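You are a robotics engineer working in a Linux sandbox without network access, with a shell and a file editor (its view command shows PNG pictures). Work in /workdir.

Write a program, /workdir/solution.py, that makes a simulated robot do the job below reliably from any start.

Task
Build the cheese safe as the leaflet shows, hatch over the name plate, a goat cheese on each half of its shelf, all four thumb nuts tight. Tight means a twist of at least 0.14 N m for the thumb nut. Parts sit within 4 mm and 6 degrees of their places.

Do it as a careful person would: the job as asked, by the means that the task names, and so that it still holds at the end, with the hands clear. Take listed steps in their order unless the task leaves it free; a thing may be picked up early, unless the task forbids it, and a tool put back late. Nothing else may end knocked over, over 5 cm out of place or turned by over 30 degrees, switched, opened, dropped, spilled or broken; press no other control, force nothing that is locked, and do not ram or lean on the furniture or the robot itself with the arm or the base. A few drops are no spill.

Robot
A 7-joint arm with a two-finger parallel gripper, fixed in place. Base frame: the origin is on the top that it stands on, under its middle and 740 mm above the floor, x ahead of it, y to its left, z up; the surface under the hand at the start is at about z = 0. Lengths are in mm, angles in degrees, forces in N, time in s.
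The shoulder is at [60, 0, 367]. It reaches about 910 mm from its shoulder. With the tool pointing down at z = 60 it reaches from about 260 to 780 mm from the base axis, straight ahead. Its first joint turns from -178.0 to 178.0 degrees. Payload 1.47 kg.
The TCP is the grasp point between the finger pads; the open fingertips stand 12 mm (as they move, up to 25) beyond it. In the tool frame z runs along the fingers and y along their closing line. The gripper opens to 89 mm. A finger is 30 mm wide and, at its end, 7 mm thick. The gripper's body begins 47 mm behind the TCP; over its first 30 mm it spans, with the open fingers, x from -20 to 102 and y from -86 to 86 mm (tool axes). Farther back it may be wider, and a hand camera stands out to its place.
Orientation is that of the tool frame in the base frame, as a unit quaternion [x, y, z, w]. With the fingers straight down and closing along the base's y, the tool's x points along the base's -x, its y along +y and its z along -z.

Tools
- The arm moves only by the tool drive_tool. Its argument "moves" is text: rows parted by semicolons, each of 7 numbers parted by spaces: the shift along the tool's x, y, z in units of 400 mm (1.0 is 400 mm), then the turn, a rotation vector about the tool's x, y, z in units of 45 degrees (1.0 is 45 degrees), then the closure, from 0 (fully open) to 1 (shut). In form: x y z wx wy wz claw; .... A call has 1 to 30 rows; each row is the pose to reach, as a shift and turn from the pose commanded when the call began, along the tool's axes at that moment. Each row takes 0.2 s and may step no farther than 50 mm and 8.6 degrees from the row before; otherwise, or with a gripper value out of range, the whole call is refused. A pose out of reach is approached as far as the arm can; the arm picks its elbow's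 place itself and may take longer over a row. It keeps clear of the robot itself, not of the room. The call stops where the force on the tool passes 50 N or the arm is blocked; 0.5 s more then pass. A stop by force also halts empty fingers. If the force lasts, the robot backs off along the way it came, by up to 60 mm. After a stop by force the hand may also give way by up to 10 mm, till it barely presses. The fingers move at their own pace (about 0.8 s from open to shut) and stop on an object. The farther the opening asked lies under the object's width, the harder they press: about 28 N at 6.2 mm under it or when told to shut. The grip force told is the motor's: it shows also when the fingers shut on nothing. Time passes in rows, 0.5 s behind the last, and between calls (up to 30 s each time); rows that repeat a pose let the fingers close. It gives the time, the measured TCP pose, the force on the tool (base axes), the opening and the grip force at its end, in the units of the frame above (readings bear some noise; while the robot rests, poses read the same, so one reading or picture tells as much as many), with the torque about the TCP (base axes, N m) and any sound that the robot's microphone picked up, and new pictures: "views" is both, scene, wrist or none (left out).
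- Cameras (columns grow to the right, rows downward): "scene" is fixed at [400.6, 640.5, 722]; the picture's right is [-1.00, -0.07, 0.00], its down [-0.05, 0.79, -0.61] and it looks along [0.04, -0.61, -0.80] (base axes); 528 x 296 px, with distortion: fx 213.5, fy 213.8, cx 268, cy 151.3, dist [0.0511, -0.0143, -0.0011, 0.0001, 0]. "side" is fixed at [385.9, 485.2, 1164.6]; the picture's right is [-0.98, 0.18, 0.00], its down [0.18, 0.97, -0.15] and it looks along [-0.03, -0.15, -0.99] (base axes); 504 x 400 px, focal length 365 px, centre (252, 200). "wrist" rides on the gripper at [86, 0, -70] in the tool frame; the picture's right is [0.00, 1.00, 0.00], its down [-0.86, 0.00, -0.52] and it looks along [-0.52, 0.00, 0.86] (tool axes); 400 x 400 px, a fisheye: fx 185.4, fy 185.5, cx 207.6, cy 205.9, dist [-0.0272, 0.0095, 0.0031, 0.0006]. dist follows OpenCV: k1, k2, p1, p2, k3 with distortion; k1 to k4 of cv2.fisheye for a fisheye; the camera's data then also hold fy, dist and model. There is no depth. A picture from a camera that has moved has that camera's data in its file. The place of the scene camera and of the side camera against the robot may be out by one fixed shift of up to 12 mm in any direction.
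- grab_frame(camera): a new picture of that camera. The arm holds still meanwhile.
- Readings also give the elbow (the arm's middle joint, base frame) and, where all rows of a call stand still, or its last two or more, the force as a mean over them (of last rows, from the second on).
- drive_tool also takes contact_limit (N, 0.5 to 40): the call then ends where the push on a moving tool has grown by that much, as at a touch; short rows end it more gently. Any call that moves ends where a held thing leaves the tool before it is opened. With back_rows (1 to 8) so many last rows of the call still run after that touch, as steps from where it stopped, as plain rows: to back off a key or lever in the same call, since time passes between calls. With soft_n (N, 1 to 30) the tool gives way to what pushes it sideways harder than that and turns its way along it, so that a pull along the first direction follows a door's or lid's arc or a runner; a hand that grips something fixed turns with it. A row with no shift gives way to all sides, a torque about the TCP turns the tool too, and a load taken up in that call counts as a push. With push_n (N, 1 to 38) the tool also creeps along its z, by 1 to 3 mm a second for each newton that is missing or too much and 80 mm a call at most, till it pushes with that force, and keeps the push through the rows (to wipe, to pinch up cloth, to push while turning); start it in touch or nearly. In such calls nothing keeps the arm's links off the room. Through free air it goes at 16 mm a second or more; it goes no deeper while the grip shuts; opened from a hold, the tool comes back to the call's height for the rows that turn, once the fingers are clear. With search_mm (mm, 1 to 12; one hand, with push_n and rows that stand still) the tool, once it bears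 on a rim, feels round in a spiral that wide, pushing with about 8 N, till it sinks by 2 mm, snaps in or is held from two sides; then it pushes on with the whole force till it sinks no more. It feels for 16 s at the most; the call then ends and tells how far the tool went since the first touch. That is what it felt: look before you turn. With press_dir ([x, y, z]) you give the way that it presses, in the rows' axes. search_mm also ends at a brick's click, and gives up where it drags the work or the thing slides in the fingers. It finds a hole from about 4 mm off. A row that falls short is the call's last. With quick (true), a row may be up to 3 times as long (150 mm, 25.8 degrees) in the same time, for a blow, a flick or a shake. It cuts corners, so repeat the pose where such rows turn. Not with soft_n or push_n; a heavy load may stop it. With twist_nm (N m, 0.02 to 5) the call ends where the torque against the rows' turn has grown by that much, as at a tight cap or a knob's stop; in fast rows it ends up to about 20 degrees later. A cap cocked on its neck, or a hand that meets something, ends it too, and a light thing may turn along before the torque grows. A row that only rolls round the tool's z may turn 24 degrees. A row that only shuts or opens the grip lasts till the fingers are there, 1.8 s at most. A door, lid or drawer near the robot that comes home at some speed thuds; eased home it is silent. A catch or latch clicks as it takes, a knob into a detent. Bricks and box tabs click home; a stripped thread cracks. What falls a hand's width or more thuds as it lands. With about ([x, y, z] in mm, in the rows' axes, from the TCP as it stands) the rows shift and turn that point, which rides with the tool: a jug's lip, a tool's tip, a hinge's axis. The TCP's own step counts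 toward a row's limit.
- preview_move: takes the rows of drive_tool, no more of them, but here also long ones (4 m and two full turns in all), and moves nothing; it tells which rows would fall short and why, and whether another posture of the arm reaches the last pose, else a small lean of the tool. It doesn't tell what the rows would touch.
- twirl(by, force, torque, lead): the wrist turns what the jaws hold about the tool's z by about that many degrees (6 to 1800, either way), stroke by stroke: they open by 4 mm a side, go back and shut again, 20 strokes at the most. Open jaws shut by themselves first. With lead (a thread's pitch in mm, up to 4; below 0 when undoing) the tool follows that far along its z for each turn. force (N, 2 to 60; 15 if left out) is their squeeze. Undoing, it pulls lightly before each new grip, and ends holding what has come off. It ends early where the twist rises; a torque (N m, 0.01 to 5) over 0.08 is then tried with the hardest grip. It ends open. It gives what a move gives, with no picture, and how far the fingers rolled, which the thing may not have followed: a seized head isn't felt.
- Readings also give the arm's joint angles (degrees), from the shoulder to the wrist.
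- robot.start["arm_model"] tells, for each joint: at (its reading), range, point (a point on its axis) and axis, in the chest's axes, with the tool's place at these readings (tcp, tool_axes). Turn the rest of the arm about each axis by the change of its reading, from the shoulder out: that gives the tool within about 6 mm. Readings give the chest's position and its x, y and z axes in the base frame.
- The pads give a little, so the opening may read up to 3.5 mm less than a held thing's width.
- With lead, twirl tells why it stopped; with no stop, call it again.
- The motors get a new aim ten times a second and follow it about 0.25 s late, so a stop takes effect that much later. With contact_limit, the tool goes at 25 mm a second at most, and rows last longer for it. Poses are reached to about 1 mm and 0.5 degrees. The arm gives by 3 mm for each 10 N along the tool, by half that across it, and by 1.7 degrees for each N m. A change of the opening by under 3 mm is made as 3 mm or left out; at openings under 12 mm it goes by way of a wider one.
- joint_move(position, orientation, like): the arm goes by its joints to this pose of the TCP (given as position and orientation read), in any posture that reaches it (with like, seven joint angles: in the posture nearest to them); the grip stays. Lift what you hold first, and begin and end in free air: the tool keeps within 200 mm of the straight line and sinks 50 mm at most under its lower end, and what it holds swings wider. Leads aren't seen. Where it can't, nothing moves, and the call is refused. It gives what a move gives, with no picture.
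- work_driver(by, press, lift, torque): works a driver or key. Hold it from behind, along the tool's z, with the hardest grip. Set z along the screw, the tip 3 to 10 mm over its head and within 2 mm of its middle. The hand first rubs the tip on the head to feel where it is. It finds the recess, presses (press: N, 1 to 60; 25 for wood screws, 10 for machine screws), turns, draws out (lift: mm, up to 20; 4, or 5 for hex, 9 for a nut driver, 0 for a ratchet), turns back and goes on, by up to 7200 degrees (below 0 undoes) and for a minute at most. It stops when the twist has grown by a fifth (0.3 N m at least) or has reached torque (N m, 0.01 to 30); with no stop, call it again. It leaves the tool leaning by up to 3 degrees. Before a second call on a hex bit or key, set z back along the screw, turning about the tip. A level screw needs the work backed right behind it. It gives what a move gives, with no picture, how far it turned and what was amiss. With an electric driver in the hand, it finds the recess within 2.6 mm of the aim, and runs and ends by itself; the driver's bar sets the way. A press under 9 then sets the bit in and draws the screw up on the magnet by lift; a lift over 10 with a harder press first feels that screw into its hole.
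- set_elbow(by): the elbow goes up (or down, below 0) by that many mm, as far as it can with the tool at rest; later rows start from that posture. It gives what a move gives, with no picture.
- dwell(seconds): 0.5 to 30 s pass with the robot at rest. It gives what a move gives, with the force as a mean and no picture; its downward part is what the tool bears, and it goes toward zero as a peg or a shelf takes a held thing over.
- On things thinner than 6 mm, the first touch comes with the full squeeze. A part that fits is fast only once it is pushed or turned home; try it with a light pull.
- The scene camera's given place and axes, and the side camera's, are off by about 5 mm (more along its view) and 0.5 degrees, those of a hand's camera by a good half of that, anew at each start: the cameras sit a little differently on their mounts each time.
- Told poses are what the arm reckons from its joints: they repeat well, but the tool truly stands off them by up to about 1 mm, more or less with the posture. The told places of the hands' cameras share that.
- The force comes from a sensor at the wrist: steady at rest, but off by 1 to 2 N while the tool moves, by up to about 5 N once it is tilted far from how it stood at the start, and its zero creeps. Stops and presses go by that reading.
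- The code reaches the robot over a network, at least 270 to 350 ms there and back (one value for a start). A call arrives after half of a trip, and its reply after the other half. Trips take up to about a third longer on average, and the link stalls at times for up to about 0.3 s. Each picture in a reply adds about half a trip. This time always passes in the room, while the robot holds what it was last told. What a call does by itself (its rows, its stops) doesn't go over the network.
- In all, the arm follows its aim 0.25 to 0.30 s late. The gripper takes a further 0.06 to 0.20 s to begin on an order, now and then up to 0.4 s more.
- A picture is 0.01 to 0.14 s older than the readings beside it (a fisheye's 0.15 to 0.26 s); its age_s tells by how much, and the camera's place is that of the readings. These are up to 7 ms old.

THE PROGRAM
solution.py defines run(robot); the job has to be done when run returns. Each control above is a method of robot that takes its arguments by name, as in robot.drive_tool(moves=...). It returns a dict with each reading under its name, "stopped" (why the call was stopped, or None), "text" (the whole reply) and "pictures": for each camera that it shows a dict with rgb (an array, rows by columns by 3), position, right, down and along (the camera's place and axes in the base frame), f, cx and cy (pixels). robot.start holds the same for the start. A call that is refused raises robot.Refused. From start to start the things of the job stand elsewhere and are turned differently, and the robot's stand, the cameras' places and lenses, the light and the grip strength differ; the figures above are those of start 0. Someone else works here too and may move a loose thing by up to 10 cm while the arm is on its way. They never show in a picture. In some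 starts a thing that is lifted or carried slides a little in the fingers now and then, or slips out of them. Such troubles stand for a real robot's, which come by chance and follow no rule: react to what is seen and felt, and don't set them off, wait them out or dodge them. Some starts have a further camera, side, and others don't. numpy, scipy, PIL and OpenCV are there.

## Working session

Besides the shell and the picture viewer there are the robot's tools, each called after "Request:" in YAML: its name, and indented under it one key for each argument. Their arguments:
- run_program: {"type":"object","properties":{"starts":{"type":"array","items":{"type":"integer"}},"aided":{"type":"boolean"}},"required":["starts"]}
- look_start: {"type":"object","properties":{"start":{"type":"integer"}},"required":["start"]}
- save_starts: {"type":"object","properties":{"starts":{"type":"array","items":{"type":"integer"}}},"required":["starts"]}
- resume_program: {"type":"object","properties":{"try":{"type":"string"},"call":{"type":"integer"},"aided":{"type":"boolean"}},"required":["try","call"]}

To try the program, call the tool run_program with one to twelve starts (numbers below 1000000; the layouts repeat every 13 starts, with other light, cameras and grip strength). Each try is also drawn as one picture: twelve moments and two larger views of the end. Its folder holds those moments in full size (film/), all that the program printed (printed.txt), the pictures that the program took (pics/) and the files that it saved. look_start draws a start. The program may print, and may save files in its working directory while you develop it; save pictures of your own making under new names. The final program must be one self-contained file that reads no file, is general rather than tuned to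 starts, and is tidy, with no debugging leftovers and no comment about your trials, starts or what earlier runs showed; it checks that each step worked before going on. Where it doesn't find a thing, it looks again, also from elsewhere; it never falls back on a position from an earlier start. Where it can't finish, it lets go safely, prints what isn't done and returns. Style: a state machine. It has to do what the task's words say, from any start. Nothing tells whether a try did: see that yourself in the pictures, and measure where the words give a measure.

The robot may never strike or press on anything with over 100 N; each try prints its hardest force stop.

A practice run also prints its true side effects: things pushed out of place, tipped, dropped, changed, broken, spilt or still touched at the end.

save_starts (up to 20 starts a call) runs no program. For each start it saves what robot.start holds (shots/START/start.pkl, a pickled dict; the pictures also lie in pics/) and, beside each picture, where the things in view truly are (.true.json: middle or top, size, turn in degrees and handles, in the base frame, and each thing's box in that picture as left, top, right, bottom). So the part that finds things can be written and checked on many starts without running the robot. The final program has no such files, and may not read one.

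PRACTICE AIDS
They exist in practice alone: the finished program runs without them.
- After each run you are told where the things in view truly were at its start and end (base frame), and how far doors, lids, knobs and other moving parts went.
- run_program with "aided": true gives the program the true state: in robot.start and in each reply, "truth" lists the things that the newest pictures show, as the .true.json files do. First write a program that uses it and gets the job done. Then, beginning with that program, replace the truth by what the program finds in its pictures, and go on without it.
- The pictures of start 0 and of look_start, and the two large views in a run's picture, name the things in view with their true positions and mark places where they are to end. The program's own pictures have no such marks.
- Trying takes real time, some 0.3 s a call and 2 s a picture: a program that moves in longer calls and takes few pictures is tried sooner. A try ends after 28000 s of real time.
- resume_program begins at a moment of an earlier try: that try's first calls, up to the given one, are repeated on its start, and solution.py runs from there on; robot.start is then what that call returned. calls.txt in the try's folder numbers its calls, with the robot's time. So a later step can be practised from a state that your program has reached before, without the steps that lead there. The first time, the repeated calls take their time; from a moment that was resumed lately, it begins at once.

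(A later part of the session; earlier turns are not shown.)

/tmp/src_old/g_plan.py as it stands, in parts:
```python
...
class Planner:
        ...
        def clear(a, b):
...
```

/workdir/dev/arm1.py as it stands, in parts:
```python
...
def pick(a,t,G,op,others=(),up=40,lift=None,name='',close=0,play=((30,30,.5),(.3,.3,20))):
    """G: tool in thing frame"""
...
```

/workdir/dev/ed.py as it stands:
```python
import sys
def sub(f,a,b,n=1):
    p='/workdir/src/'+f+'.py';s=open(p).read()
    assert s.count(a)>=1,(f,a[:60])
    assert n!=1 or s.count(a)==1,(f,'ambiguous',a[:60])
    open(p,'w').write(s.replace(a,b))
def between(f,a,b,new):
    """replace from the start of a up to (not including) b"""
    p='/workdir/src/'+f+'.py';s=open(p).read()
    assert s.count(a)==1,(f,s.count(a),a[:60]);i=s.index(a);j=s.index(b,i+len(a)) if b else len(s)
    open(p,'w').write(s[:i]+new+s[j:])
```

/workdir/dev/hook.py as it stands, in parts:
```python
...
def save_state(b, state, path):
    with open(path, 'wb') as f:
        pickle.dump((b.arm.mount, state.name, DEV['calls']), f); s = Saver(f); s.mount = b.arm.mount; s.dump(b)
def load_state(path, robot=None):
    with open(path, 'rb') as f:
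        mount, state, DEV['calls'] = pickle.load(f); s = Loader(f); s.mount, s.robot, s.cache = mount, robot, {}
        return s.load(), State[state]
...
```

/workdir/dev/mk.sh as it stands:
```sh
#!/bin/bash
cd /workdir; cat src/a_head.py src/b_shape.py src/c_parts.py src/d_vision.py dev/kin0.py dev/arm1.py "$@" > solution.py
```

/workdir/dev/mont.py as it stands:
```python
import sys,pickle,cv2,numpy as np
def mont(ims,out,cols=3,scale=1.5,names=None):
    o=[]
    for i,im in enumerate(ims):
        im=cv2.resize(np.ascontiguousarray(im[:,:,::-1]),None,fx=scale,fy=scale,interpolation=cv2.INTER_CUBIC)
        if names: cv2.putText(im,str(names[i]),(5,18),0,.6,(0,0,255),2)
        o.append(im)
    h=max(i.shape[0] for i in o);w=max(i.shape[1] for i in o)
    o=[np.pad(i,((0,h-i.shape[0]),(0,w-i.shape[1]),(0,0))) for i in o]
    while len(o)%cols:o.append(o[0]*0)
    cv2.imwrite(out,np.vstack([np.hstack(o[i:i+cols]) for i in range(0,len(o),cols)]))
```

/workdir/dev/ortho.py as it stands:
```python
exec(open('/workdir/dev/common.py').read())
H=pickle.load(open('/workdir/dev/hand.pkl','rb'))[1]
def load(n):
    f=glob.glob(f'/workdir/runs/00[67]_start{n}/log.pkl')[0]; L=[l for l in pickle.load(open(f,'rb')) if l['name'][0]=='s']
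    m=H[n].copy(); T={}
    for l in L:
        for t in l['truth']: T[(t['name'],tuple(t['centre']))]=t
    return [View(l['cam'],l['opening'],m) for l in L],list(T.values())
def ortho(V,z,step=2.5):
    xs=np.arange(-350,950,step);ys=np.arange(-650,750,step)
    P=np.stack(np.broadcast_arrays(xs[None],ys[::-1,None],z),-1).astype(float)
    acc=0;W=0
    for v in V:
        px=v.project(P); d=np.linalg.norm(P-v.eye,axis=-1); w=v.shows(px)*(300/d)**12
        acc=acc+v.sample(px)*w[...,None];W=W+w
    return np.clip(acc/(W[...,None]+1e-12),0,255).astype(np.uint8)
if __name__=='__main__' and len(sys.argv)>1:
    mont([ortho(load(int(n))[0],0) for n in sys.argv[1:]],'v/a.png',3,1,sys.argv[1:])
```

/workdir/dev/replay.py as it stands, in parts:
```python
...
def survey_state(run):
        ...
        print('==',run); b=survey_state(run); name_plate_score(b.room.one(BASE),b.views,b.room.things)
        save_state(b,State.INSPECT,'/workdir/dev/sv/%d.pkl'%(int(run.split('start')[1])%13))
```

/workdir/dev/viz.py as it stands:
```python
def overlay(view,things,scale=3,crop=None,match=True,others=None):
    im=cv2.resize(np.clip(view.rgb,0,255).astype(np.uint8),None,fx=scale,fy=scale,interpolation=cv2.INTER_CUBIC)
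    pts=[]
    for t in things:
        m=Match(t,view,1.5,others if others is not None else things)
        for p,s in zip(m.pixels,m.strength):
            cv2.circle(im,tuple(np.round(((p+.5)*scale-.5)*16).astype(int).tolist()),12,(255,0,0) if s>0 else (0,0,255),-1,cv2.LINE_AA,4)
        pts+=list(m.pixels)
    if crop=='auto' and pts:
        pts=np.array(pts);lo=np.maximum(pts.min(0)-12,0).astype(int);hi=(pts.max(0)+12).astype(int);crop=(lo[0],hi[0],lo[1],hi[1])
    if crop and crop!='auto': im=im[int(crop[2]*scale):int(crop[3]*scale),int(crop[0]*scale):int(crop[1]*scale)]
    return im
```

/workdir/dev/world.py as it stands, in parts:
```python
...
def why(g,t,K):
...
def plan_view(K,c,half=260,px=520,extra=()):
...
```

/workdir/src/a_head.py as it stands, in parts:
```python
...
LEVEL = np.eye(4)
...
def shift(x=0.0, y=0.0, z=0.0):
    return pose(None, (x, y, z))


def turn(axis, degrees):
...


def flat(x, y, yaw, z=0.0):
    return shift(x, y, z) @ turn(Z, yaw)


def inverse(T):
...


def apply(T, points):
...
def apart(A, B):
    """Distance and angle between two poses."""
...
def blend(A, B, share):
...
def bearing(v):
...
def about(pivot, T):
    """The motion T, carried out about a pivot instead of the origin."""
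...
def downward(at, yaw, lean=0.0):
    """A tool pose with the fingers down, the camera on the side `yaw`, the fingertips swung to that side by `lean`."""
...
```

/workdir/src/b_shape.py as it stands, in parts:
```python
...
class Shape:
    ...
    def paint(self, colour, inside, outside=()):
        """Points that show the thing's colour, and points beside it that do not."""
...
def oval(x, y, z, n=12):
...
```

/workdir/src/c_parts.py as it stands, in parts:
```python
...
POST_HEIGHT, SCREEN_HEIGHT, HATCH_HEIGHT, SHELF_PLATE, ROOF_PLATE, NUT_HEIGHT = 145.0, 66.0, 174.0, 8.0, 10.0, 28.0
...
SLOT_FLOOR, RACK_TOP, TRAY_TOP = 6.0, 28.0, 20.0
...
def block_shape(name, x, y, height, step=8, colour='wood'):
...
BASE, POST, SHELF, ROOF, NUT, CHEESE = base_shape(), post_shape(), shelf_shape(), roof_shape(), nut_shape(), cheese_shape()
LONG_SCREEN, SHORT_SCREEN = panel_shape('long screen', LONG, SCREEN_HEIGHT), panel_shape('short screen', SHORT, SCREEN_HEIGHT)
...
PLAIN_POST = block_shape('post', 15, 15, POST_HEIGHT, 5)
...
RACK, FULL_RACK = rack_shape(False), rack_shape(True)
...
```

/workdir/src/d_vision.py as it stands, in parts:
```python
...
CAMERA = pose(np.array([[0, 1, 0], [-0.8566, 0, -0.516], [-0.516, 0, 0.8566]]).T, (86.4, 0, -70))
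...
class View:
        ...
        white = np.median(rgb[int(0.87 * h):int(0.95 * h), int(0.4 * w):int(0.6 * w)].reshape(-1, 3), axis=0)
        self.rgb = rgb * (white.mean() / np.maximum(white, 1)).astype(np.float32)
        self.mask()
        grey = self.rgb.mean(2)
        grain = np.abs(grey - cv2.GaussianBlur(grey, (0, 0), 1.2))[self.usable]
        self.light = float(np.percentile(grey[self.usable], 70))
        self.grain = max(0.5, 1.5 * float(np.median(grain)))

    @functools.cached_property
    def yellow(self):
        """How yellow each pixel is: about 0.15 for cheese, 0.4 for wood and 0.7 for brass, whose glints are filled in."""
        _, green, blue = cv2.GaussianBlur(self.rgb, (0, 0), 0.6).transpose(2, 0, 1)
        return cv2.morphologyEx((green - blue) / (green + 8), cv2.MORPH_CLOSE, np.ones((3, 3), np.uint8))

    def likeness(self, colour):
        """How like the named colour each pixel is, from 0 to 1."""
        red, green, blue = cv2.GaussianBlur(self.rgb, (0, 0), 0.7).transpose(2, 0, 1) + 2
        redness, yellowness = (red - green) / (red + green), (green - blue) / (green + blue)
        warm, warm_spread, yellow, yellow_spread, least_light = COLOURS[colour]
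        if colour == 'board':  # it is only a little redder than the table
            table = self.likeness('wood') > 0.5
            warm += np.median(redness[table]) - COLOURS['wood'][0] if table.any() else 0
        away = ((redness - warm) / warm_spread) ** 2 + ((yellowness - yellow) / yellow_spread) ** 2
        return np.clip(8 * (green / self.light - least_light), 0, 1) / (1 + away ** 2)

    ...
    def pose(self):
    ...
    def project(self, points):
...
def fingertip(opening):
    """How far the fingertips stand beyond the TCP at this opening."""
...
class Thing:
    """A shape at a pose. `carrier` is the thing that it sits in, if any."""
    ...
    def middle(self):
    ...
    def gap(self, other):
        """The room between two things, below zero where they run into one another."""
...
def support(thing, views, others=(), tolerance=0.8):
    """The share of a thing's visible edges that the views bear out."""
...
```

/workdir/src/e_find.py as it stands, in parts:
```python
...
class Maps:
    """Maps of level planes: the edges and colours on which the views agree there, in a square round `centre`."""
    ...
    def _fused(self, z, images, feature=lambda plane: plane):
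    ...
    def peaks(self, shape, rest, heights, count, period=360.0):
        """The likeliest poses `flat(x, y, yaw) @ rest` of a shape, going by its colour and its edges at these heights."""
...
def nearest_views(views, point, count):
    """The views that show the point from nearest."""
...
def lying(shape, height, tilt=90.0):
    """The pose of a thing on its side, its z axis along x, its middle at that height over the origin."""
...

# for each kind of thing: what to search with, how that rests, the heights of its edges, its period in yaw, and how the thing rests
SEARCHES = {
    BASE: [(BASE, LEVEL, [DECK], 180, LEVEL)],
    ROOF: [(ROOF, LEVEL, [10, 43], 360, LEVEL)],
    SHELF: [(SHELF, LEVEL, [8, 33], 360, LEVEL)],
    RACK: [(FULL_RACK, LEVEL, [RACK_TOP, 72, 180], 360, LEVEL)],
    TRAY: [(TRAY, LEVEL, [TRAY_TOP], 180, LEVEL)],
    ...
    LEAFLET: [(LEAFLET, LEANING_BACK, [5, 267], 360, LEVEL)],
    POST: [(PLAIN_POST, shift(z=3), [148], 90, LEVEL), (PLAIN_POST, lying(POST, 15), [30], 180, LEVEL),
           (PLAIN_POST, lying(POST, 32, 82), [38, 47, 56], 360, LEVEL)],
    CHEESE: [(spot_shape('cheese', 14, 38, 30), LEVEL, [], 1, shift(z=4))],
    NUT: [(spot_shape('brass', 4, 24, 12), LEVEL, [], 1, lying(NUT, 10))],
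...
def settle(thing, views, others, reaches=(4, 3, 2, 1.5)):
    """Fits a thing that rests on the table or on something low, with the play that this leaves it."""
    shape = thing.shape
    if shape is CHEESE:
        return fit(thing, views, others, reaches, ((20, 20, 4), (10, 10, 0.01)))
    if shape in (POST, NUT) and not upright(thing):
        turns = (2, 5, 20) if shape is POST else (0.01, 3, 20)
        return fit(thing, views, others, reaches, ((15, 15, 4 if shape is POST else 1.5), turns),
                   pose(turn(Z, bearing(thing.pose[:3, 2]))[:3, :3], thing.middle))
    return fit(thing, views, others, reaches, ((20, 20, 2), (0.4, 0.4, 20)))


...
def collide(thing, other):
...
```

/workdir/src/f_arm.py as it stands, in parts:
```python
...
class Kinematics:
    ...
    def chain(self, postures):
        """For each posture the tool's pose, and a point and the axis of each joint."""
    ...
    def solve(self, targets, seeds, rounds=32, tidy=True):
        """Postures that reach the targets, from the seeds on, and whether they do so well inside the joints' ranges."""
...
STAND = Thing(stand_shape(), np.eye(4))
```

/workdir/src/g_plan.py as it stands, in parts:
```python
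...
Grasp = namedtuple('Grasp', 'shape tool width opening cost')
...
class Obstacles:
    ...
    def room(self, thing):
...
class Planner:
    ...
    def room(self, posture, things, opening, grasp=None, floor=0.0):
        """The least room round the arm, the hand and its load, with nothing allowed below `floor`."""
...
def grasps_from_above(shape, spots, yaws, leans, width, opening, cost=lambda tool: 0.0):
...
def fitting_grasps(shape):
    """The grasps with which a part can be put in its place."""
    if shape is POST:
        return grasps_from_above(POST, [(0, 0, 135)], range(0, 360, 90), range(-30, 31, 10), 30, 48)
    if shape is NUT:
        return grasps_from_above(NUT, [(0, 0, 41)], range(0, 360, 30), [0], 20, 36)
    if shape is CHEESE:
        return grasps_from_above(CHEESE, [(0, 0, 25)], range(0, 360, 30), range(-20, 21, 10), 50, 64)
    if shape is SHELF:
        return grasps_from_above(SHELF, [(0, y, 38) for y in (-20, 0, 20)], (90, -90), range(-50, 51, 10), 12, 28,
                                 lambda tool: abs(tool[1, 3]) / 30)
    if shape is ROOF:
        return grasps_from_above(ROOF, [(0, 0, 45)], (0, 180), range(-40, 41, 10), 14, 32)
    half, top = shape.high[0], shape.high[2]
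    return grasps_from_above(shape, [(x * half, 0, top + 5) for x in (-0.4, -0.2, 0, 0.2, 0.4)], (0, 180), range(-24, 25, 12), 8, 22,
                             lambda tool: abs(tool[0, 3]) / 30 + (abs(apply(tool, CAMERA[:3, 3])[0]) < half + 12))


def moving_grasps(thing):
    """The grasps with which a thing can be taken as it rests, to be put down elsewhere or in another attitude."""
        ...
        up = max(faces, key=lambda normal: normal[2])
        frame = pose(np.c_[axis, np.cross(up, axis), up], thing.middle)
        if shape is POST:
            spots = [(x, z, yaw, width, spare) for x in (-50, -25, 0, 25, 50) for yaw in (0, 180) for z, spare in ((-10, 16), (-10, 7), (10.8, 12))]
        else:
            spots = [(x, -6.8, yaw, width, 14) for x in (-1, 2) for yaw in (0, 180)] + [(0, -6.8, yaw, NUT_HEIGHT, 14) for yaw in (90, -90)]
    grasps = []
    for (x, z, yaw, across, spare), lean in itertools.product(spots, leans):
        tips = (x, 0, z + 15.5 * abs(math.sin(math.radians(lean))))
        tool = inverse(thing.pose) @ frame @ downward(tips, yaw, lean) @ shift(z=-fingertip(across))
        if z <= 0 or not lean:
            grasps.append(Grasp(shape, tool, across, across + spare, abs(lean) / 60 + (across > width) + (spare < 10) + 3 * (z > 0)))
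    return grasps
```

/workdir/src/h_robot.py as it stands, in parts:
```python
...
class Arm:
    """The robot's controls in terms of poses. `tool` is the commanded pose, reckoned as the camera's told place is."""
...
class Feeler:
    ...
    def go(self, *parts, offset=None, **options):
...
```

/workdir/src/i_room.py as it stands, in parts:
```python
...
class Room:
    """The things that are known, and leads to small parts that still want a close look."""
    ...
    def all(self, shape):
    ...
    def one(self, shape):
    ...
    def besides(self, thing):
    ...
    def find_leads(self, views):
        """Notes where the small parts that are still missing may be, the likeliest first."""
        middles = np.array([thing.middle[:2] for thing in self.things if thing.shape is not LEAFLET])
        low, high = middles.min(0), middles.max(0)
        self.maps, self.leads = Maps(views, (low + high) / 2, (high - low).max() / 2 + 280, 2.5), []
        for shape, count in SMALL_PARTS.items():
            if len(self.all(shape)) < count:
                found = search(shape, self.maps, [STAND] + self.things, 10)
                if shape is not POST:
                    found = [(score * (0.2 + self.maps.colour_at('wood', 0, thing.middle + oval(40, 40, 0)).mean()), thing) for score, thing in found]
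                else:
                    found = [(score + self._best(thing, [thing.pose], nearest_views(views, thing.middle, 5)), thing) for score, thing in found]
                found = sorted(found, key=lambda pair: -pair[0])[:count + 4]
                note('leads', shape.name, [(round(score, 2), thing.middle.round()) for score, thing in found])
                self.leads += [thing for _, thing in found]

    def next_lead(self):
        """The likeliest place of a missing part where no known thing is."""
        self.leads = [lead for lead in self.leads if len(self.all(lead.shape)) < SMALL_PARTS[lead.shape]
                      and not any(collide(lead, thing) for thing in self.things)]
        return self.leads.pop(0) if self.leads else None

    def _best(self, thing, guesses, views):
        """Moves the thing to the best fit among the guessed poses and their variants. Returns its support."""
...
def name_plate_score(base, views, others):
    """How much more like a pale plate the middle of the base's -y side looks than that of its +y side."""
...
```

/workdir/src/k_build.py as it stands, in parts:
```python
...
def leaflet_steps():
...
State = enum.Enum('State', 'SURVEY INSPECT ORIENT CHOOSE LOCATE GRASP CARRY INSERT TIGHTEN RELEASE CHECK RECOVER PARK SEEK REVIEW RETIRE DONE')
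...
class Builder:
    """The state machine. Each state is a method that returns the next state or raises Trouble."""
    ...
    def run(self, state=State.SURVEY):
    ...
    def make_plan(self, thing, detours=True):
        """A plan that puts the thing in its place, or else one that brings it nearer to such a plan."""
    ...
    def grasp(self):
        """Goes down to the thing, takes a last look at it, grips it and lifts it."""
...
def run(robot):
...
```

```bash
cd /workdir; grep -v "^ " /tmp/mem.log | awk '{print $3}' | tr '\n' ' '; pkill -f "sleep 30"; cat > dev/t37.py <<'E'
exec(open('/workdir/dev/common.py').read())
ims=[]
for n,P in ((0,[(209,74),(212,-10)]),(9,[(116,-268),(88,-200)])):
    b=load_state('dev/sv/%d.pkl'%n)[0];m=b.room.maps
    pk=m.peaks(PLAIN_POST,shift(z=3),[148],400,90)
    for p in P:
        i=min(range(len(pk)),key=lambda i:np.linalg.norm(pk[i][1].middle[:2]-p));t=Thing(POST,pk[i][1].pose)
        V=nearest_views(b.views,t.middle,5)
        print(n,p,i,round(pk[i][0],2),t.middle,[k.shape.name for k in b.room.things+[STAND] if collide(t,k)],len(V),b.room._best(t,[t.pose],V),'rank free',sum(not any(collide(Thing(POST,q.pose),k) for k in b.room.things+[STAND]) for s,q in pk[:i]))
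    print([round(s,2) for s,_ in pk[:25]])
    ims+=[np.clip(v.rgb,0,255).astype(np.uint8) for v in V[:3]]
mont(ims,'v/a.png',3,1)
E
python dev/t37.py
```

```text
382 345 345 546 828 1124 1268 1400 1129 997 494 347 342 342 344 344 308 304 334 334 301 294 579 804 981 1117 1223 1229 362 Traceback (most recent call last):
  File "/workdir/dev/t37.py", line 4, in <module>
    b=load_state('dev/sv/%d.pkl'%n)[0];m=b.room.maps
      ~~~~~~~~~~^^^^^^^^^^^^^^^^^^^
  File "/workdir/dev/hook.py", line 70, in load_state
    return s.load(), State[state]
           ~~~~~~^^
  File "/workdir/dev/hook.py", line 60, in persistent_load
    if i[0] == 'class': return globals()[i[1]]
                               ~~~~~~~~~^^^^^^
KeyError: 'Replay'
```

View /workdir/v/a.png

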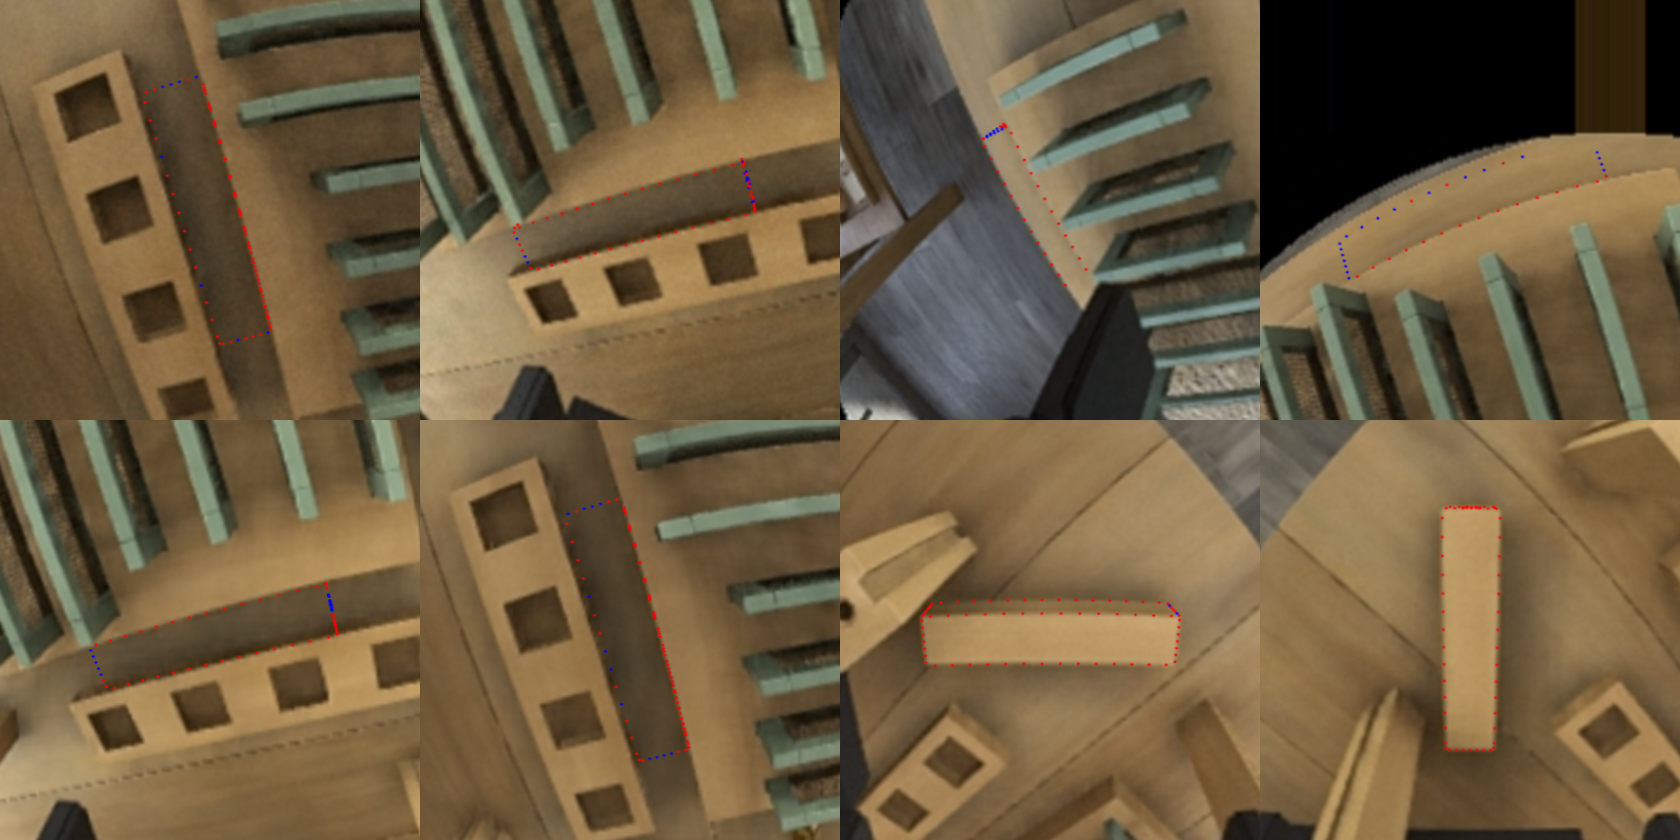

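```bash
cd /workdir; for s in 26 27 28 29 30 31 32 33 34 35 36 37; do echo $s $(stat -c %y runs/022_start$s/st/0_SURVEY.pkl | cut -c12-19) $(stat -c %y runs/022_start$s/log.pkl | cut -c12-19); done
sed -i 's/        save_state(b,State.INSPECT/        b.arm.robot=None; save_state(b,State.INSPECT/' dev/replay.py
export OMP_NUM_THREADS=1 OPENBLAS_NUM_THREADS=1
python dev/replay.py 022_start26 > /dev/null & python dev/replay.py 022_start35 >/dev/null; wait; python dev/t37.py
```

```text
26 12:34:43 12:37:26
27 12:35:15 12:37:54
28 12:34:40 12:37:24
29 12:34:43 12:37:29
30 12:34:45 12:37:29
31 12:35:14 12:37:58
32 12:35:16 12:37:56
33 12:34:15 12:36:49
34 12:34:15 12:36:53
35 12:34:15 12:36:50
36 12:35:13 12:37:45
37 12:34:15 12:36:52
0 (209, 74) 10 0.7 [208.19  74.91  75.5 ] [] 5 0.7686203893789582 rank free 10
0 (212, -10) 6 0.72 [210.69 -12.59  75.5 ] [] 5 0.6765135825806797 rank free 6
[0.96, 0.79, 0.78, 0.78, 0.77, 0.75, 0.72, 0.72, 0.71, 0.71, 0.7, 0.7, 0.69, 0.68, 0.68, 0.68, 0.68, 0.68, 0.67, 0.67, 0.66, 0.66, 0.66, 0.66, 0.66]
9 (116, -268) 53 0.63 [ 117.42 -267.95   75.5 ] [] 5 0.7435564898091486 rank free 44
9 (88, -200) 212 0.54 [  84.92 -200.45   75.5 ] [] 5 0.7216631234175117 rank free 192
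[0.9, 0.81, 0.8, 0.76, 0.75, 0.73, 0.73, 0.73, 0.73, 0.71, 0.71, 0.68, 0.67, 0.67, 0.67, 0.67, 0.67, 0.66, 0.66, 0.66, 0.66, 0.66, 0.66, 0.65, 0.65]
```

```bash
cd /workdir; cat > dev/t38.py <<'E'
exec(open('/workdir/dev/common.py').read())
ims=[]
for n,P in ((9,[(116,-268),(88,-200)]),(0,[(209,74)])):
    b=load_state('dev/sv/%d.pkl'%n)[0]
    for p in P:
        c=np.r_[p,145.]
        for v in nearest_views(b.views,c,4):
            u=v.project(c).astype(int);im=np.pad(np.clip(v.rgb,0,255).astype(np.uint8),((40,40),(40,40),(0,0)))[u[1]:u[1]+80,u[0]:u[0]+80]
            ims.append(cv2.resize(im,(240,240),interpolation=cv2.INTER_CUBIC))
        m=Maps(b.views,c,80,2.0);f=m._fused(145,(v.rgb[...,1]/v.light for v in m.views))
        ims.append(cv2.resize(np.repeat(np.clip(f*160,0,255).astype(np.uint8)[...,None],3,2),(240,240)))
mont(ims,'v/a.png',5,1)
E
python dev/t38.py
```

```text
(no output)
```

View /workdir/v/a.png

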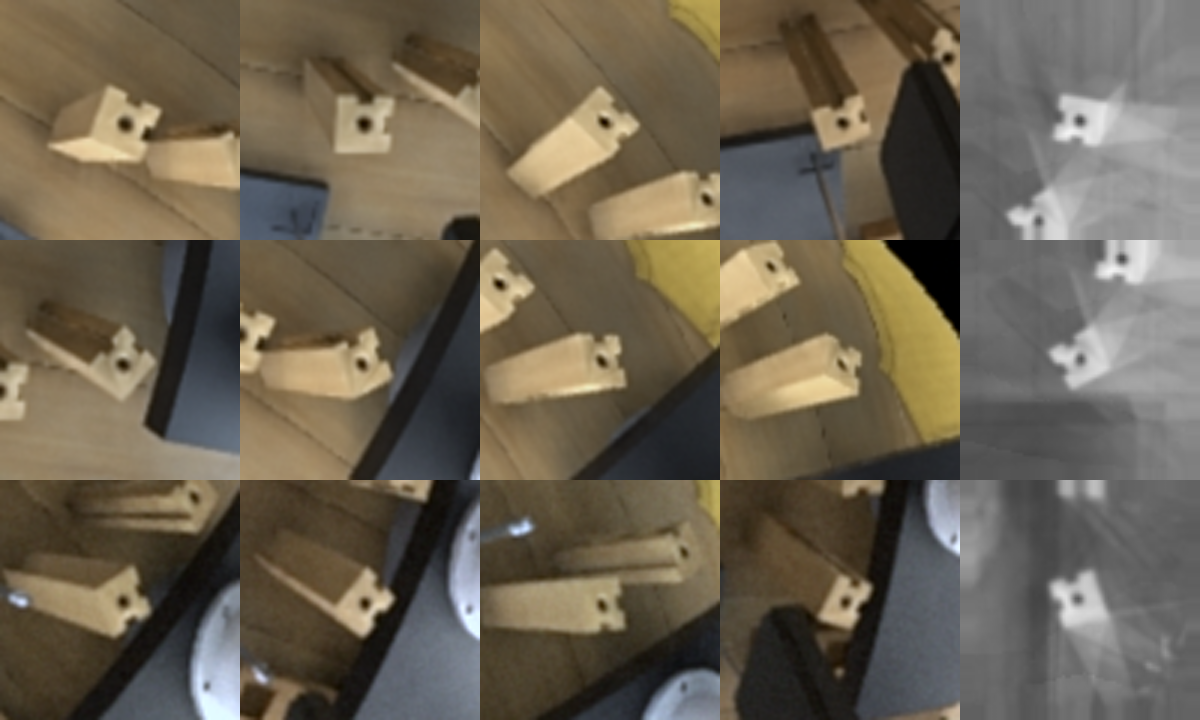

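```bash
cd /workdir; cat > /tmp/e.py <<'E'
exec(open('/workdir/dev/ed.py').read())
sub('d_vision','''        """How like the named colour each pixel is, from 0 to 1."""
        red, green, blue = cv2.GaussianBlur(self.rgb, (0, 0), 0.7).transpose(2, 0, 1) + 2
''','''        """How like the named colour each pixel is, from 0 to 1."""
        red, green, blue = cv2.GaussianBlur(self.rgb, (0, 0), 0.7).transpose(2, 0, 1) + 2
        if colour == 'bright':
            return np.log(green / self.light + 0.3) * 2
''')
sub('e_find','''# for each kind of thing:''','''def post_top_shape():
    """The bright end of a post round its dark bore."""
    s = block_shape('post top', 15, 15, POST_HEIGHT, 5)
    s.paint('bright', oval(9, 9, POST_HEIGHT), np.vstack([oval(0, 0, POST_HEIGHT), oval(27, 27, POST_HEIGHT, 6)]))
    return s


# for each kind of thing:''')
sub('e_find',"""    POST: [(PLAIN_POST, shift(z=3), [148], 90, LEVEL), (PLAIN_POST, lying(POST, 15), [30], 180, LEVEL),
           (PLAIN_POST, lying(POST, 32, 82), [38, 47, 56], 360, LEVEL)],
""","""    POST: [(post_top_shape(), shift(z=z), [POST_HEIGHT + z], 90, LEVEL) for z in (0, SLOT_FLOOR)]
    + [(PLAIN_POST, lying(POST, 15), [30], 180, LEVEL), (PLAIN_POST, lying(POST, 32, 82), [38, 47, 56], 360, LEVEL)],
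""")
sub('i_room',"found = [(score + self._best(thing,","found = [(0.2 * score + self._best(thing,")
E
python /tmp/e.py; cat > dev/t39.py <<'E'
exec(open('/workdir/dev/replay.py').read().split("if __name__")[0])
exec(open('/workdir/dev/ortho.py').read().split("if __name__")[0].split('\n',1)[1])
def note(*a): pass
os.makedirs('dev/sv',exist_ok=True)
for s in sys.argv[1:]:
    n=int(s.split('start')[1])%13
    b=survey_state(s); b.arm.robot=None; save_state(b,State.INSPECT,'/workdir/dev/sv/%d.pkl'%n)
    T=[t['centre'] for t in load(n or 13)[1] if 'post' in t['name']]
    def real(t): return min(np.linalg.norm(t.middle[:2]-c[:2]) for c in T)<8
    pk=b.room.maps.peaks(*SEARCHES[POST][0][:3],10,90)
    print(n,' '.join('%.2f%s'%(s,'*'*int(real(t))) for s,t in pk),'|',' '.join('%.2f%s'%(support(t,nearest_views(b.views,t.middle,5),b.room.things),'*'*int(real(t))) for t in b.room.leads if t.shape is POST),flush=True)
E
export OMP_NUM_THREADS=1 OPENBLAS_NUM_THREADS=1
python dev/t39.py 022_start{26,27,28,29,30,31} 021_start12 > /tmp/a.txt 2>&1 & python dev/t39.py 022_start{32,33,34,35,36,37} > /tmp/b.txt 2>&1; wait; cat /tmp/a.txt /tmp/b.txt
```

```text
0 1.07* 0.99* 0.91* 0.88* 0.49 0.45 0.41 0.39 0.39 0.38 | 0.77* 0.72* 0.68* 0.77* 0.72* 0.68* 0.68* 0.68*
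1 0.98* 0.38 0.37 0.32 0.32 0.31 0.31 0.30 0.30 0.29 | 0.80* 0.79* 0.80* 0.72* 0.72* 0.56 0.52 0.44
2 1.23* 1.10* 1.10* 1.09* 0.39 0.32 0.31 0.30 0.29 0.27 | 0.76* 0.72* 0.73* 0.77* 0.70* 0.71* 0.73* 0.70*
3 1.30* 1.22* 0.83* 0.40 0.39 0.38 0.33 0.33 0.31 0.31 | 0.75* 0.78* 0.73* 0.75* 0.71* 0.73* 0.71* 0.44
4 1.06* 0.91* 0.86* 0.77* 0.46 0.35 0.34 0.33 0.32 0.32 | 0.72* 0.75* 0.75* 0.71* 0.67* 0.67* 0.67* 0.67*
5 1.06* 1.01* 0.55* 0.47 0.44 0.42 0.42 0.39 0.37 0.36 | 0.74* 0.73* 0.82* 0.74* 0.73* 0.74* 0.74* 0.54
12 1.50* 1.39* 1.07* 0.45 0.44 0.41 0.39 0.38 0.37 0.36 | 0.80* 0.79* 0.73* 0.80* 0.73* 0.75* 0.78* 0.75*
6 0.84* 0.75* 0.41 0.37 0.30 0.27 0.26 0.26 0.26 0.26 | 0.75* 0.73* 0.71* 0.65* 0.72* 0.65* 0.52 0.47
7 1.04* 0.99* 0.52 0.37 0.36 0.35 0.34 0.33 0.31 0.31 | 0.83* 0.79* 0.76* 0.77* 0.79* 0.76* 0.46 0.38
8 1.11* 1.01* 0.93* 0.90* 0.38 0.35 0.34 0.33 0.32 0.29 | 0.73* 0.72* 0.67* 0.73* 0.68* 0.72* 0.67* 0.68*
9 0.98* 0.85* 0.78* 0.73* 0.52 0.43 0.42 0.39 0.39 0.38 | 0.74* 0.74* 0.74* 0.74* 0.72* 0.74* 0.74* 0.72*
10 1.30* 1.25* 1.19* 1.01* 0.46 0.37 0.35 0.34 0.34 0.33 | 0.76* 0.76* 0.80* 0.75* 0.76* 0.76* 0.76* 0.80*
11 1.28* 1.22* 1.02* 0.96* 0.43 0.36 0.35 0.34 0.33 0.32 | 0.74* 0.75* 0.75* 0.72* 0.71* 0.75* 0.72* 0.71*
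```

```bash
cd /workdir; cat > /tmp/e.py <<'E'
exec(open('/workdir/dev/ed.py').read())
between('i_room',"                found = sorted(found, key=lambda pair: -pair[0])[:count + 4]","    def next_lead",'''                leads = []
                for _, thing in sorted(found, key=lambda pair: -pair[0]):
                    if len(leads) < count + 3 and not any(collide(thing, lead) for lead in leads):
                        leads.append(thing)
                note('leads', shape.name, [(round(score, 2), thing.middle.round()) for score, thing in found if thing in leads])
                self.leads += leads

''')
between('g_plan',"    if shape is CHEESE:\n        return grasps_from_above(CHEESE","    if shape is SHELF:\n        return grasps_from_above",'''    if shape is CHEESE:
        return [Grasp(CHEESE, by_tips(0, z, yaw, lean, 50), 50, opening, abs(lean) / 15 + z / 8 + (opening < 60))
                for z, opening in ((6, 64), (11, 58)) for yaw in range(0, 360, 30) for lean in (0, 12, -12, 25, -25)]
''')
sub('g_plan','''@functools.cache
def fitting_grasps''','''def by_tips(x, z, yaw, lean, width):
    """The tool pose with the fingertips over (x, 0), their lowest corner at the height z."""
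    return downward((x, 0, z + 15.5 * abs(math.sin(math.radians(lean)))), yaw, lean) @ shift(z=-fingertip(width))


@functools.cache
def fitting_grasps''')
sub('g_plan','''        tips = (x, 0, z + 15.5 * abs(math.sin(math.radians(lean))))
        tool = inverse(thing.pose) @ frame @ downward(tips, yaw, lean) @ shift(z=-fingertip(across))
''','''        tool = inverse(thing.pose) @ frame @ by_tips(x, z, yaw, lean, across)
''')
E
python /tmp/e.py; cat > dev/mkworld.py <<'E'
exec(open('/workdir/dev/common.py').read())
def note(*a): pass
os.makedirs('dev/w',exist_ok=True)
for n in map(int,sys.argv[1:]):
    b=load_state('dev/sv/%d.pkl'%n)[0];r=b.room;r.find_leads(b.views)
    while l:=r.next_lead():
        V=nearest_views(b.views,l.middle,5);s=r._best(l,[l.pose],V)
        if l.shape is NUT: l.pose=flat(*l.middle[:2],bearing(l.pose[:3,2]),l.middle[2]-10 if l.middle[2]>15 else 0)@lying(NUT,10)
        r.things.append(l)
    base=r.one(BASE);sc=name_plate_score(base,b.views,r.things)
    if sc<0: base.pose=base.pose@turn(Z,180)
    b.oriented=True;b.views=[];spots={R:r.maps.colours('wood',0) for R in [0]}
    m=r.maps;r.maps=None;r.leads=[]
    with open('dev/w/%d.pkl'%n,'wb') as f:
        pickle.dump((m.origin,m.step,spots[0].astype(np.float16)),f)
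    save_state(b,State.CHOOSE,'dev/w/%d_s.pkl'%n)
    print(n,'base',base.pose[:2,3].round(),round(bearing(base.pose[:3,0])),round(sc,2),[t.middle.round().tolist() for t in r.all(NUT)],flush=True)
E
export OMP_NUM_THREADS=1 OPENBLAS_NUM_THREADS=1
python dev/mkworld.py 0 1 2 3 4 5 12 > /tmp/a.txt 2>&1 & python dev/mkworld.py 6 7 8 9 10 11 > /tmp/b.txt 2>&1; wait; cat /tmp/a.txt /tmp/b.txt
cat > dev/dry.py <<'E'
# dry run of the planning: perfect vision, perfect joints
exec(open('/workdir/dev/common.py').read())
class FakeView:
    def __init__(s,T): s.tool=T; s.eye=apply(T,CAMERA[:3,3])
LOG=[]
def note(*a):
    if a[0]=='plan': LOG.append(a)
def _attempt(s,*targets,step=25,**o):
    for T in targets:
        n=int(apart(s.tool,T)[0]/20+apart(s.tool,T)[1]/5)+1;A=s.tool
        for i in range(n):
            q,ok=s.kinematics.solve(blend(A,T,(i+1)/n),s.posture,15,False)
            if apart(s.kinematics.chain(q)[0][0],blend(A,T,(i+1)/n))[0]>2: s.stopped=None;return False
            s.posture=q[0];s.tool=blend(A,T,(i+1)/n)
    return True
def _swing(s,P): s.posture=np.array(P[-1]);s.tool=s.kinematics.chain(s.posture)[0][0];s.legs=getattr(s,'legs',0)+len(P)-1
def _grip(s,o): s.asked=o;s.opening=max(o,B.plan.pick.grasp.width if B.plan and o<B.plan.pick.grasp.width else 0);s.squeeze=3 if s.opening>o else 0
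Arm.attempt,Arm.swing,Arm.grip,Arm.look=_attempt,_swing,_grip,lambda s:FakeView(s.tool)
fit=settle=support=lambda *a,**k:0.8
Room.refind=Room.in_place=lambda *a:True
Builder.measure_load=lambda s,v:Thing(s.thing.shape,v.tool@s.held)
Builder.tighten=lambda s:State.RELEASE
def seat(f,shape,goal): f.go(LEVEL);return True
class Wood:
    def __init__(s,o,st,m): s.origin,s.step,s.m=o,st,m.astype(np.float32)
    def colours(s,*a): return s.m
    colour_at=Maps.colour_at
def world(n):
    global B
    B=load_state('/workdir/dev/w/%d_s.pkl'%n)[0];B.room.maps=Wood(*pickle.load(open('/workdir/dev/w/%d.pkl'%n,'rb')));B.steps=leaflet_steps();return B
def dry(n,seed=0,flip=False):
    b=world(n);rng=np.random.default_rng(seed);LOG.clear();t0=time.process_time()
    if flip: b.room.one(BASE).pose=b.room.one(BASE).pose@turn(Z,180)
    for t in b.room.all(NUT) if seed else (): t.pose=about(t.middle,turn(Z,rng.uniform(0,360)))@t.pose
    def checkpoint(b,st):
        if st is State.RETIRE or st is State.REVIEW: raise SystemExit
    globals()['checkpoint']=checkpoint
    try: b.run(State.CHOOSE)
    except SystemExit: pass
    print(n,'cpu %.0f'%(time.process_time()-t0),' '.join(('%s'%a[1].split()[0][:4] if a[2] else '>'+a[1][:4])+a[3][5:] for a in LOG),'LEFT',[j.name for j in b.open_jobs],flush=True)
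    if b.open_jobs:
        m,b.room.maps,b.views=b.room.maps,None,[];save_state(b,State.CHOOSE,'/workdir/dev/w/%d_f.pkl'%n);b.room.maps=m
def failed(n):
    global B
    B=load_state('/workdir/dev/w/%d_f.pkl'%n)[0];B.room.maps=Wood(*pickle.load(open('/workdir/dev/w/%d.pkl'%n,'rb')));return B
if __name__=='__main__' and sys.argv[0].endswith('dry.py'):
    for a in sys.argv[1:]: dry(*map(int,a.split(',')))
E
timeout 500 python dev/dry.py 0 1 2 3 4 5 12 > /tmp/a.txt 2>&1 & timeout 500 python dev/dry.py 6 7 8 9 10 11 > /tmp/b.txt 2>&1; wait; cat /tmp/a.txt /tmp/b.txt
```

```text
0 base [359. 185.] -180 -0.46 [[565.0, 340.0, 10.0], [296.0, 490.0, 10.0], [410.0, 342.0, 10.0], [282.0, 422.0, 10.0]]
1 base [293. -54.] 48 0.3 [[688.0, 2.0, 10.0], [416.0, 57.0, 10.0], [470.0, 20.0, 10.0], [168.0, 20.0, 10.0]]
2 base [429. -18.] -45 -0.01 [[615.0, 20.0, 10.0], [574.0, 159.0, 10.0], [449.0, 138.0, 10.0], [586.0, 224.0, 10.0]]
3 base [316. -40.] -136 -0.47 [[457.0, 270.0, 10.0], [196.0, 60.0, 10.0], [500.0, 28.0, 10.0], [389.0, 134.0, 10.0]]
4 base [456. 196.] 173 0.42 [[473.0, 390.0, 10.0], [649.0, 325.0, 10.0], [411.0, 464.0, 10.0], [470.0, 337.0, 10.0]]
5 base [ 234. -309.] 90 0.51 [[463.0, -239.0, 10.0], [383.0, -251.0, 10.0], [520.0, -21.0, 10.0], [352.0, -199.0, 10.0]]
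12 base [421. -18.] 135 0.31 [[454.0, 186.0, 10.0], [546.0, 103.0, 10.0], [601.0, -75.0, 10.0], [513.0, 73.0, 10.0]]
6 base [458.   0.] 140 0.29 [[507.0, 171.0, 10.0], [603.0, 199.0, 10.0], [236.0, -7.0, 10.0], [563.0, 72.0, 10.0]]
7 base [443. -44.] 134 0.39 [[630.0, 165.0, 10.0], [677.0, -68.0, 10.0], [521.0, 62.0, 10.0], [489.0, 116.0, 10.0]]
8 base [ 364. -111.] 53 0.2 [[502.0, 157.0, 10.0], [531.0, 114.0, 10.0], [551.0, -65.0, 10.0], [704.0, 115.0, 10.0]]
9 base [ 284. -360.] 90 0.46 [[457.0, -335.0, 10.0], [518.0, -288.0, 10.0], [404.0, -480.0, 10.0], [406.0, -333.0, 10.0]]
10 base [430.  62.] 88 0.0 [[283.0, 105.0, 10.0], [334.0, 461.0, 10.0], [234.0, 467.0, 10.0], [590.0, 146.0, 10.0]]
11 base [411. -65.] -133 -0.58 [[548.0, 84.0, 10.0], [590.0, -120.0, 10.0], [620.0, 155.0, 10.0], [469.0, 136.0, 10.0]]
Still running in the background as job /tmp/bash_jobs.1000/70915b8af99c (pid 5749).
```

```bash
cat /tmp/a.txt /tmp/b.txt | cut -c1-420
```

```text
0 cpu 137 post7.0 post1.1 post6.2 post3.8 shor4.9 shor5.0 long9.7 shel6.4 chee3.9 chee2.2 shor0.4 shor0.8 >long2.7 long1.3 roof0.0 >nut5.6 nut3.0 >nut4.0 nut0.1 >nut4.8 nut0.3 >nut5.3 nut0.8 hatc3.3 LEFT []
no part of this step can be taken
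1 cpu 55 post1.6 >post4.5 post1.7 >post3.4 post3.0 LEFT ['back left post']
no part of this step can be taken
6 cpu 115 post1.1 post1.6 >post4.8 post1.1 >post1.6 post1.5 shor4.4 shor4.7 long6.7 shel2.7 chee2.1 chee1.7 shor0.2 shor0.2 LEFT ['upper back screen']
```

```bash
cd /workdir; cat > dev/t40.py <<'E'
exec(open('/workdir/dev/dry.py').read())
exec('def plan_view'+open('/workdir/dev/world.py').read().split('def plan_view')[1])
ims=[]
b=failed(6);t=[k for k in b.room.all(LONG_SCREEN) if k.carrier.shape is RACK][0];K=b.room.besides(t)
for g in moving_grasps(t)[50:]: print(g.tool[:3,3].round(),(t.pose@g.tool)[:3,2].round(2),(t.pose@g.tool)[:3,0].round(2),why(b.planner,g,t.pose,K))
ims.append(plan_view(b.room.things,(350,150),420))
b=failed(1);t=[k for k in b.room.all(POST) if not k.carrier][0];K=b.room.besides(t);print(t.middle,t.pose[:3,2],[(k.shape.name,round(k.gap(t))) for k in K+[STAND] if k.gap(t)<60])
print(Counter(why(b.planner,g,t.pose,K) for g in moving_grasps(t)))
ims.append(plan_view(b.room.things,t.middle,260))
mont(ims,'v/a.png',2,1)
import cProfile
b=world(0);cProfile.run('b.make_plan(b.room.all(NUT)[0])',sort='tottime')
E
python dev/t40.py 2>&1 | head -42 | cut -c1-150
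```

```text
[75.  0. 62.] [-0.46 -0.54 -0.71] [ 0.46  0.54 -0.71] empty
[75.  0. 62.] [-0.53 -0.63 -0.57] [ 0.37  0.44 -0.82] ik
[75.  0. 62.] [-0.59 -0.69 -0.42] [ 0.27  0.32 -0.91] table
[75.  0. 62.] [-0.62 -0.74 -0.26] [ 0.17  0.2  -0.97] table
[75.  0. 62.] [-0.46 -0.54 -0.71] [-0.46 -0.54  0.71] empty
[75.  0. 62.] [-0.53 -0.63 -0.57] [-0.37 -0.44  0.82] ik
[75.  0. 62.] [-0.59 -0.69 -0.42] [-0.27 -0.32  0.91] ik
[75.  0. 62.] [-0.62 -0.74 -0.26] [-0.17 -0.2   0.97] ik
[-75.   0.  62.] [ 0.46  0.54 -0.71] [0.46 0.54 0.71] empty
[-75.   0.  62.] [ 0.53  0.63 -0.57] [0.37 0.44 0.82] empty
[-75.   0.  62.] [ 0.59  0.69 -0.42] [0.27 0.32 0.91] hand:stand
[-75.   0.  62.] [ 0.62  0.74 -0.26] [0.17 0.2  0.97] hand:stand
[-75.   0.  62.] [ 0.46  0.54 -0.71] [-0.46 -0.54 -0.71] hand:stand
[-75.   0.  62.] [ 0.53  0.63 -0.57] [-0.37 -0.44 -0.82] hand:stand
[-75.   0.  62.] [ 0.59  0.69 -0.42] [-0.27 -0.32 -0.91] table
[-75.   0.  62.] [ 0.62  0.74 -0.26] [-0.17 -0.2  -0.97] table
[241.43  54.61  15.  ] [ 0.67  0.74 -0.01] [('base', 10), ('rack', 40), ('tray', 12), ('nut', 3), ('post', 18), ('stand', 57)]
Counter({'hand:post': 81, 'table': 60, 'hand:stand': 47, 'hand:base': 28, 'hand:short screen': 10, 'hand:rack': 2, 'empty': 1, 'ik': 1})
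         141628250 function calls (141627961 primitive calls) in 269.232 seconds

   Ordered by: internal time

   ncalls  tottime  percall  cumtime  percall filename:lineno(function)
  9904568   64.769    0.000   64.769    0.000 {method 'reduce' of 'numpy.ufunc' objects}
   181281   36.985    0.000  147.537    0.001 g_plan.py:32(room)
   369579   32.637    0.000   61.863    0.000 b_shape.py:97(distance)
   660197   29.183    0.000   29.282    0.000 a_head.py:59(apply)
   226547   16.216    0.000   24.541    0.000 f_arm.py:16(chain)
    13946   13.069    0.001   63.927    0.005 f_arm.py:31(solve)
   101084   12.353    0.000   39.199    0.000 g_plan.py:39(arm_room)
  3824908    8.505    0.000   16.501    0.000 _linalg.py:2623(norm)
   720234    4.540    0.000    8.313    0.000 _linalg.py:557(inv)
   203094    3.159    0.000    8.380    0.000 numeric.py:1556(cross)
   217039    3.079    0.000    6.008    0.000 numeric.py:2373(isclose)
   669154    3.074    0.000    3.597    0.000 shape_base.py:380(stack)
   318134    2.481    0.000    3.376    0.000 _index_tricks_impl.py:344(__getitem__)
   462602    1.831    0.000    3.182    0.000 _shape_base_impl.py:1211(tile)
  1218576    1.784    0.000    2.810    0.000 numeric.py:1420(normalize_axis_tuple)
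  1284286    1.768    0.000    2.387    0.000 _twodim_base_impl.py:176(eye)
     9508    1.505    0.000  192.731    0.020 g_plan.py:89(leave)
   609288    1.307    0.000    4.660    0.000 numeric.py:1482(moveaxis)
  4046350    1.278    0.000   12.187    0.000 {method 'max' of 'numpy.ndarray' objects}
```

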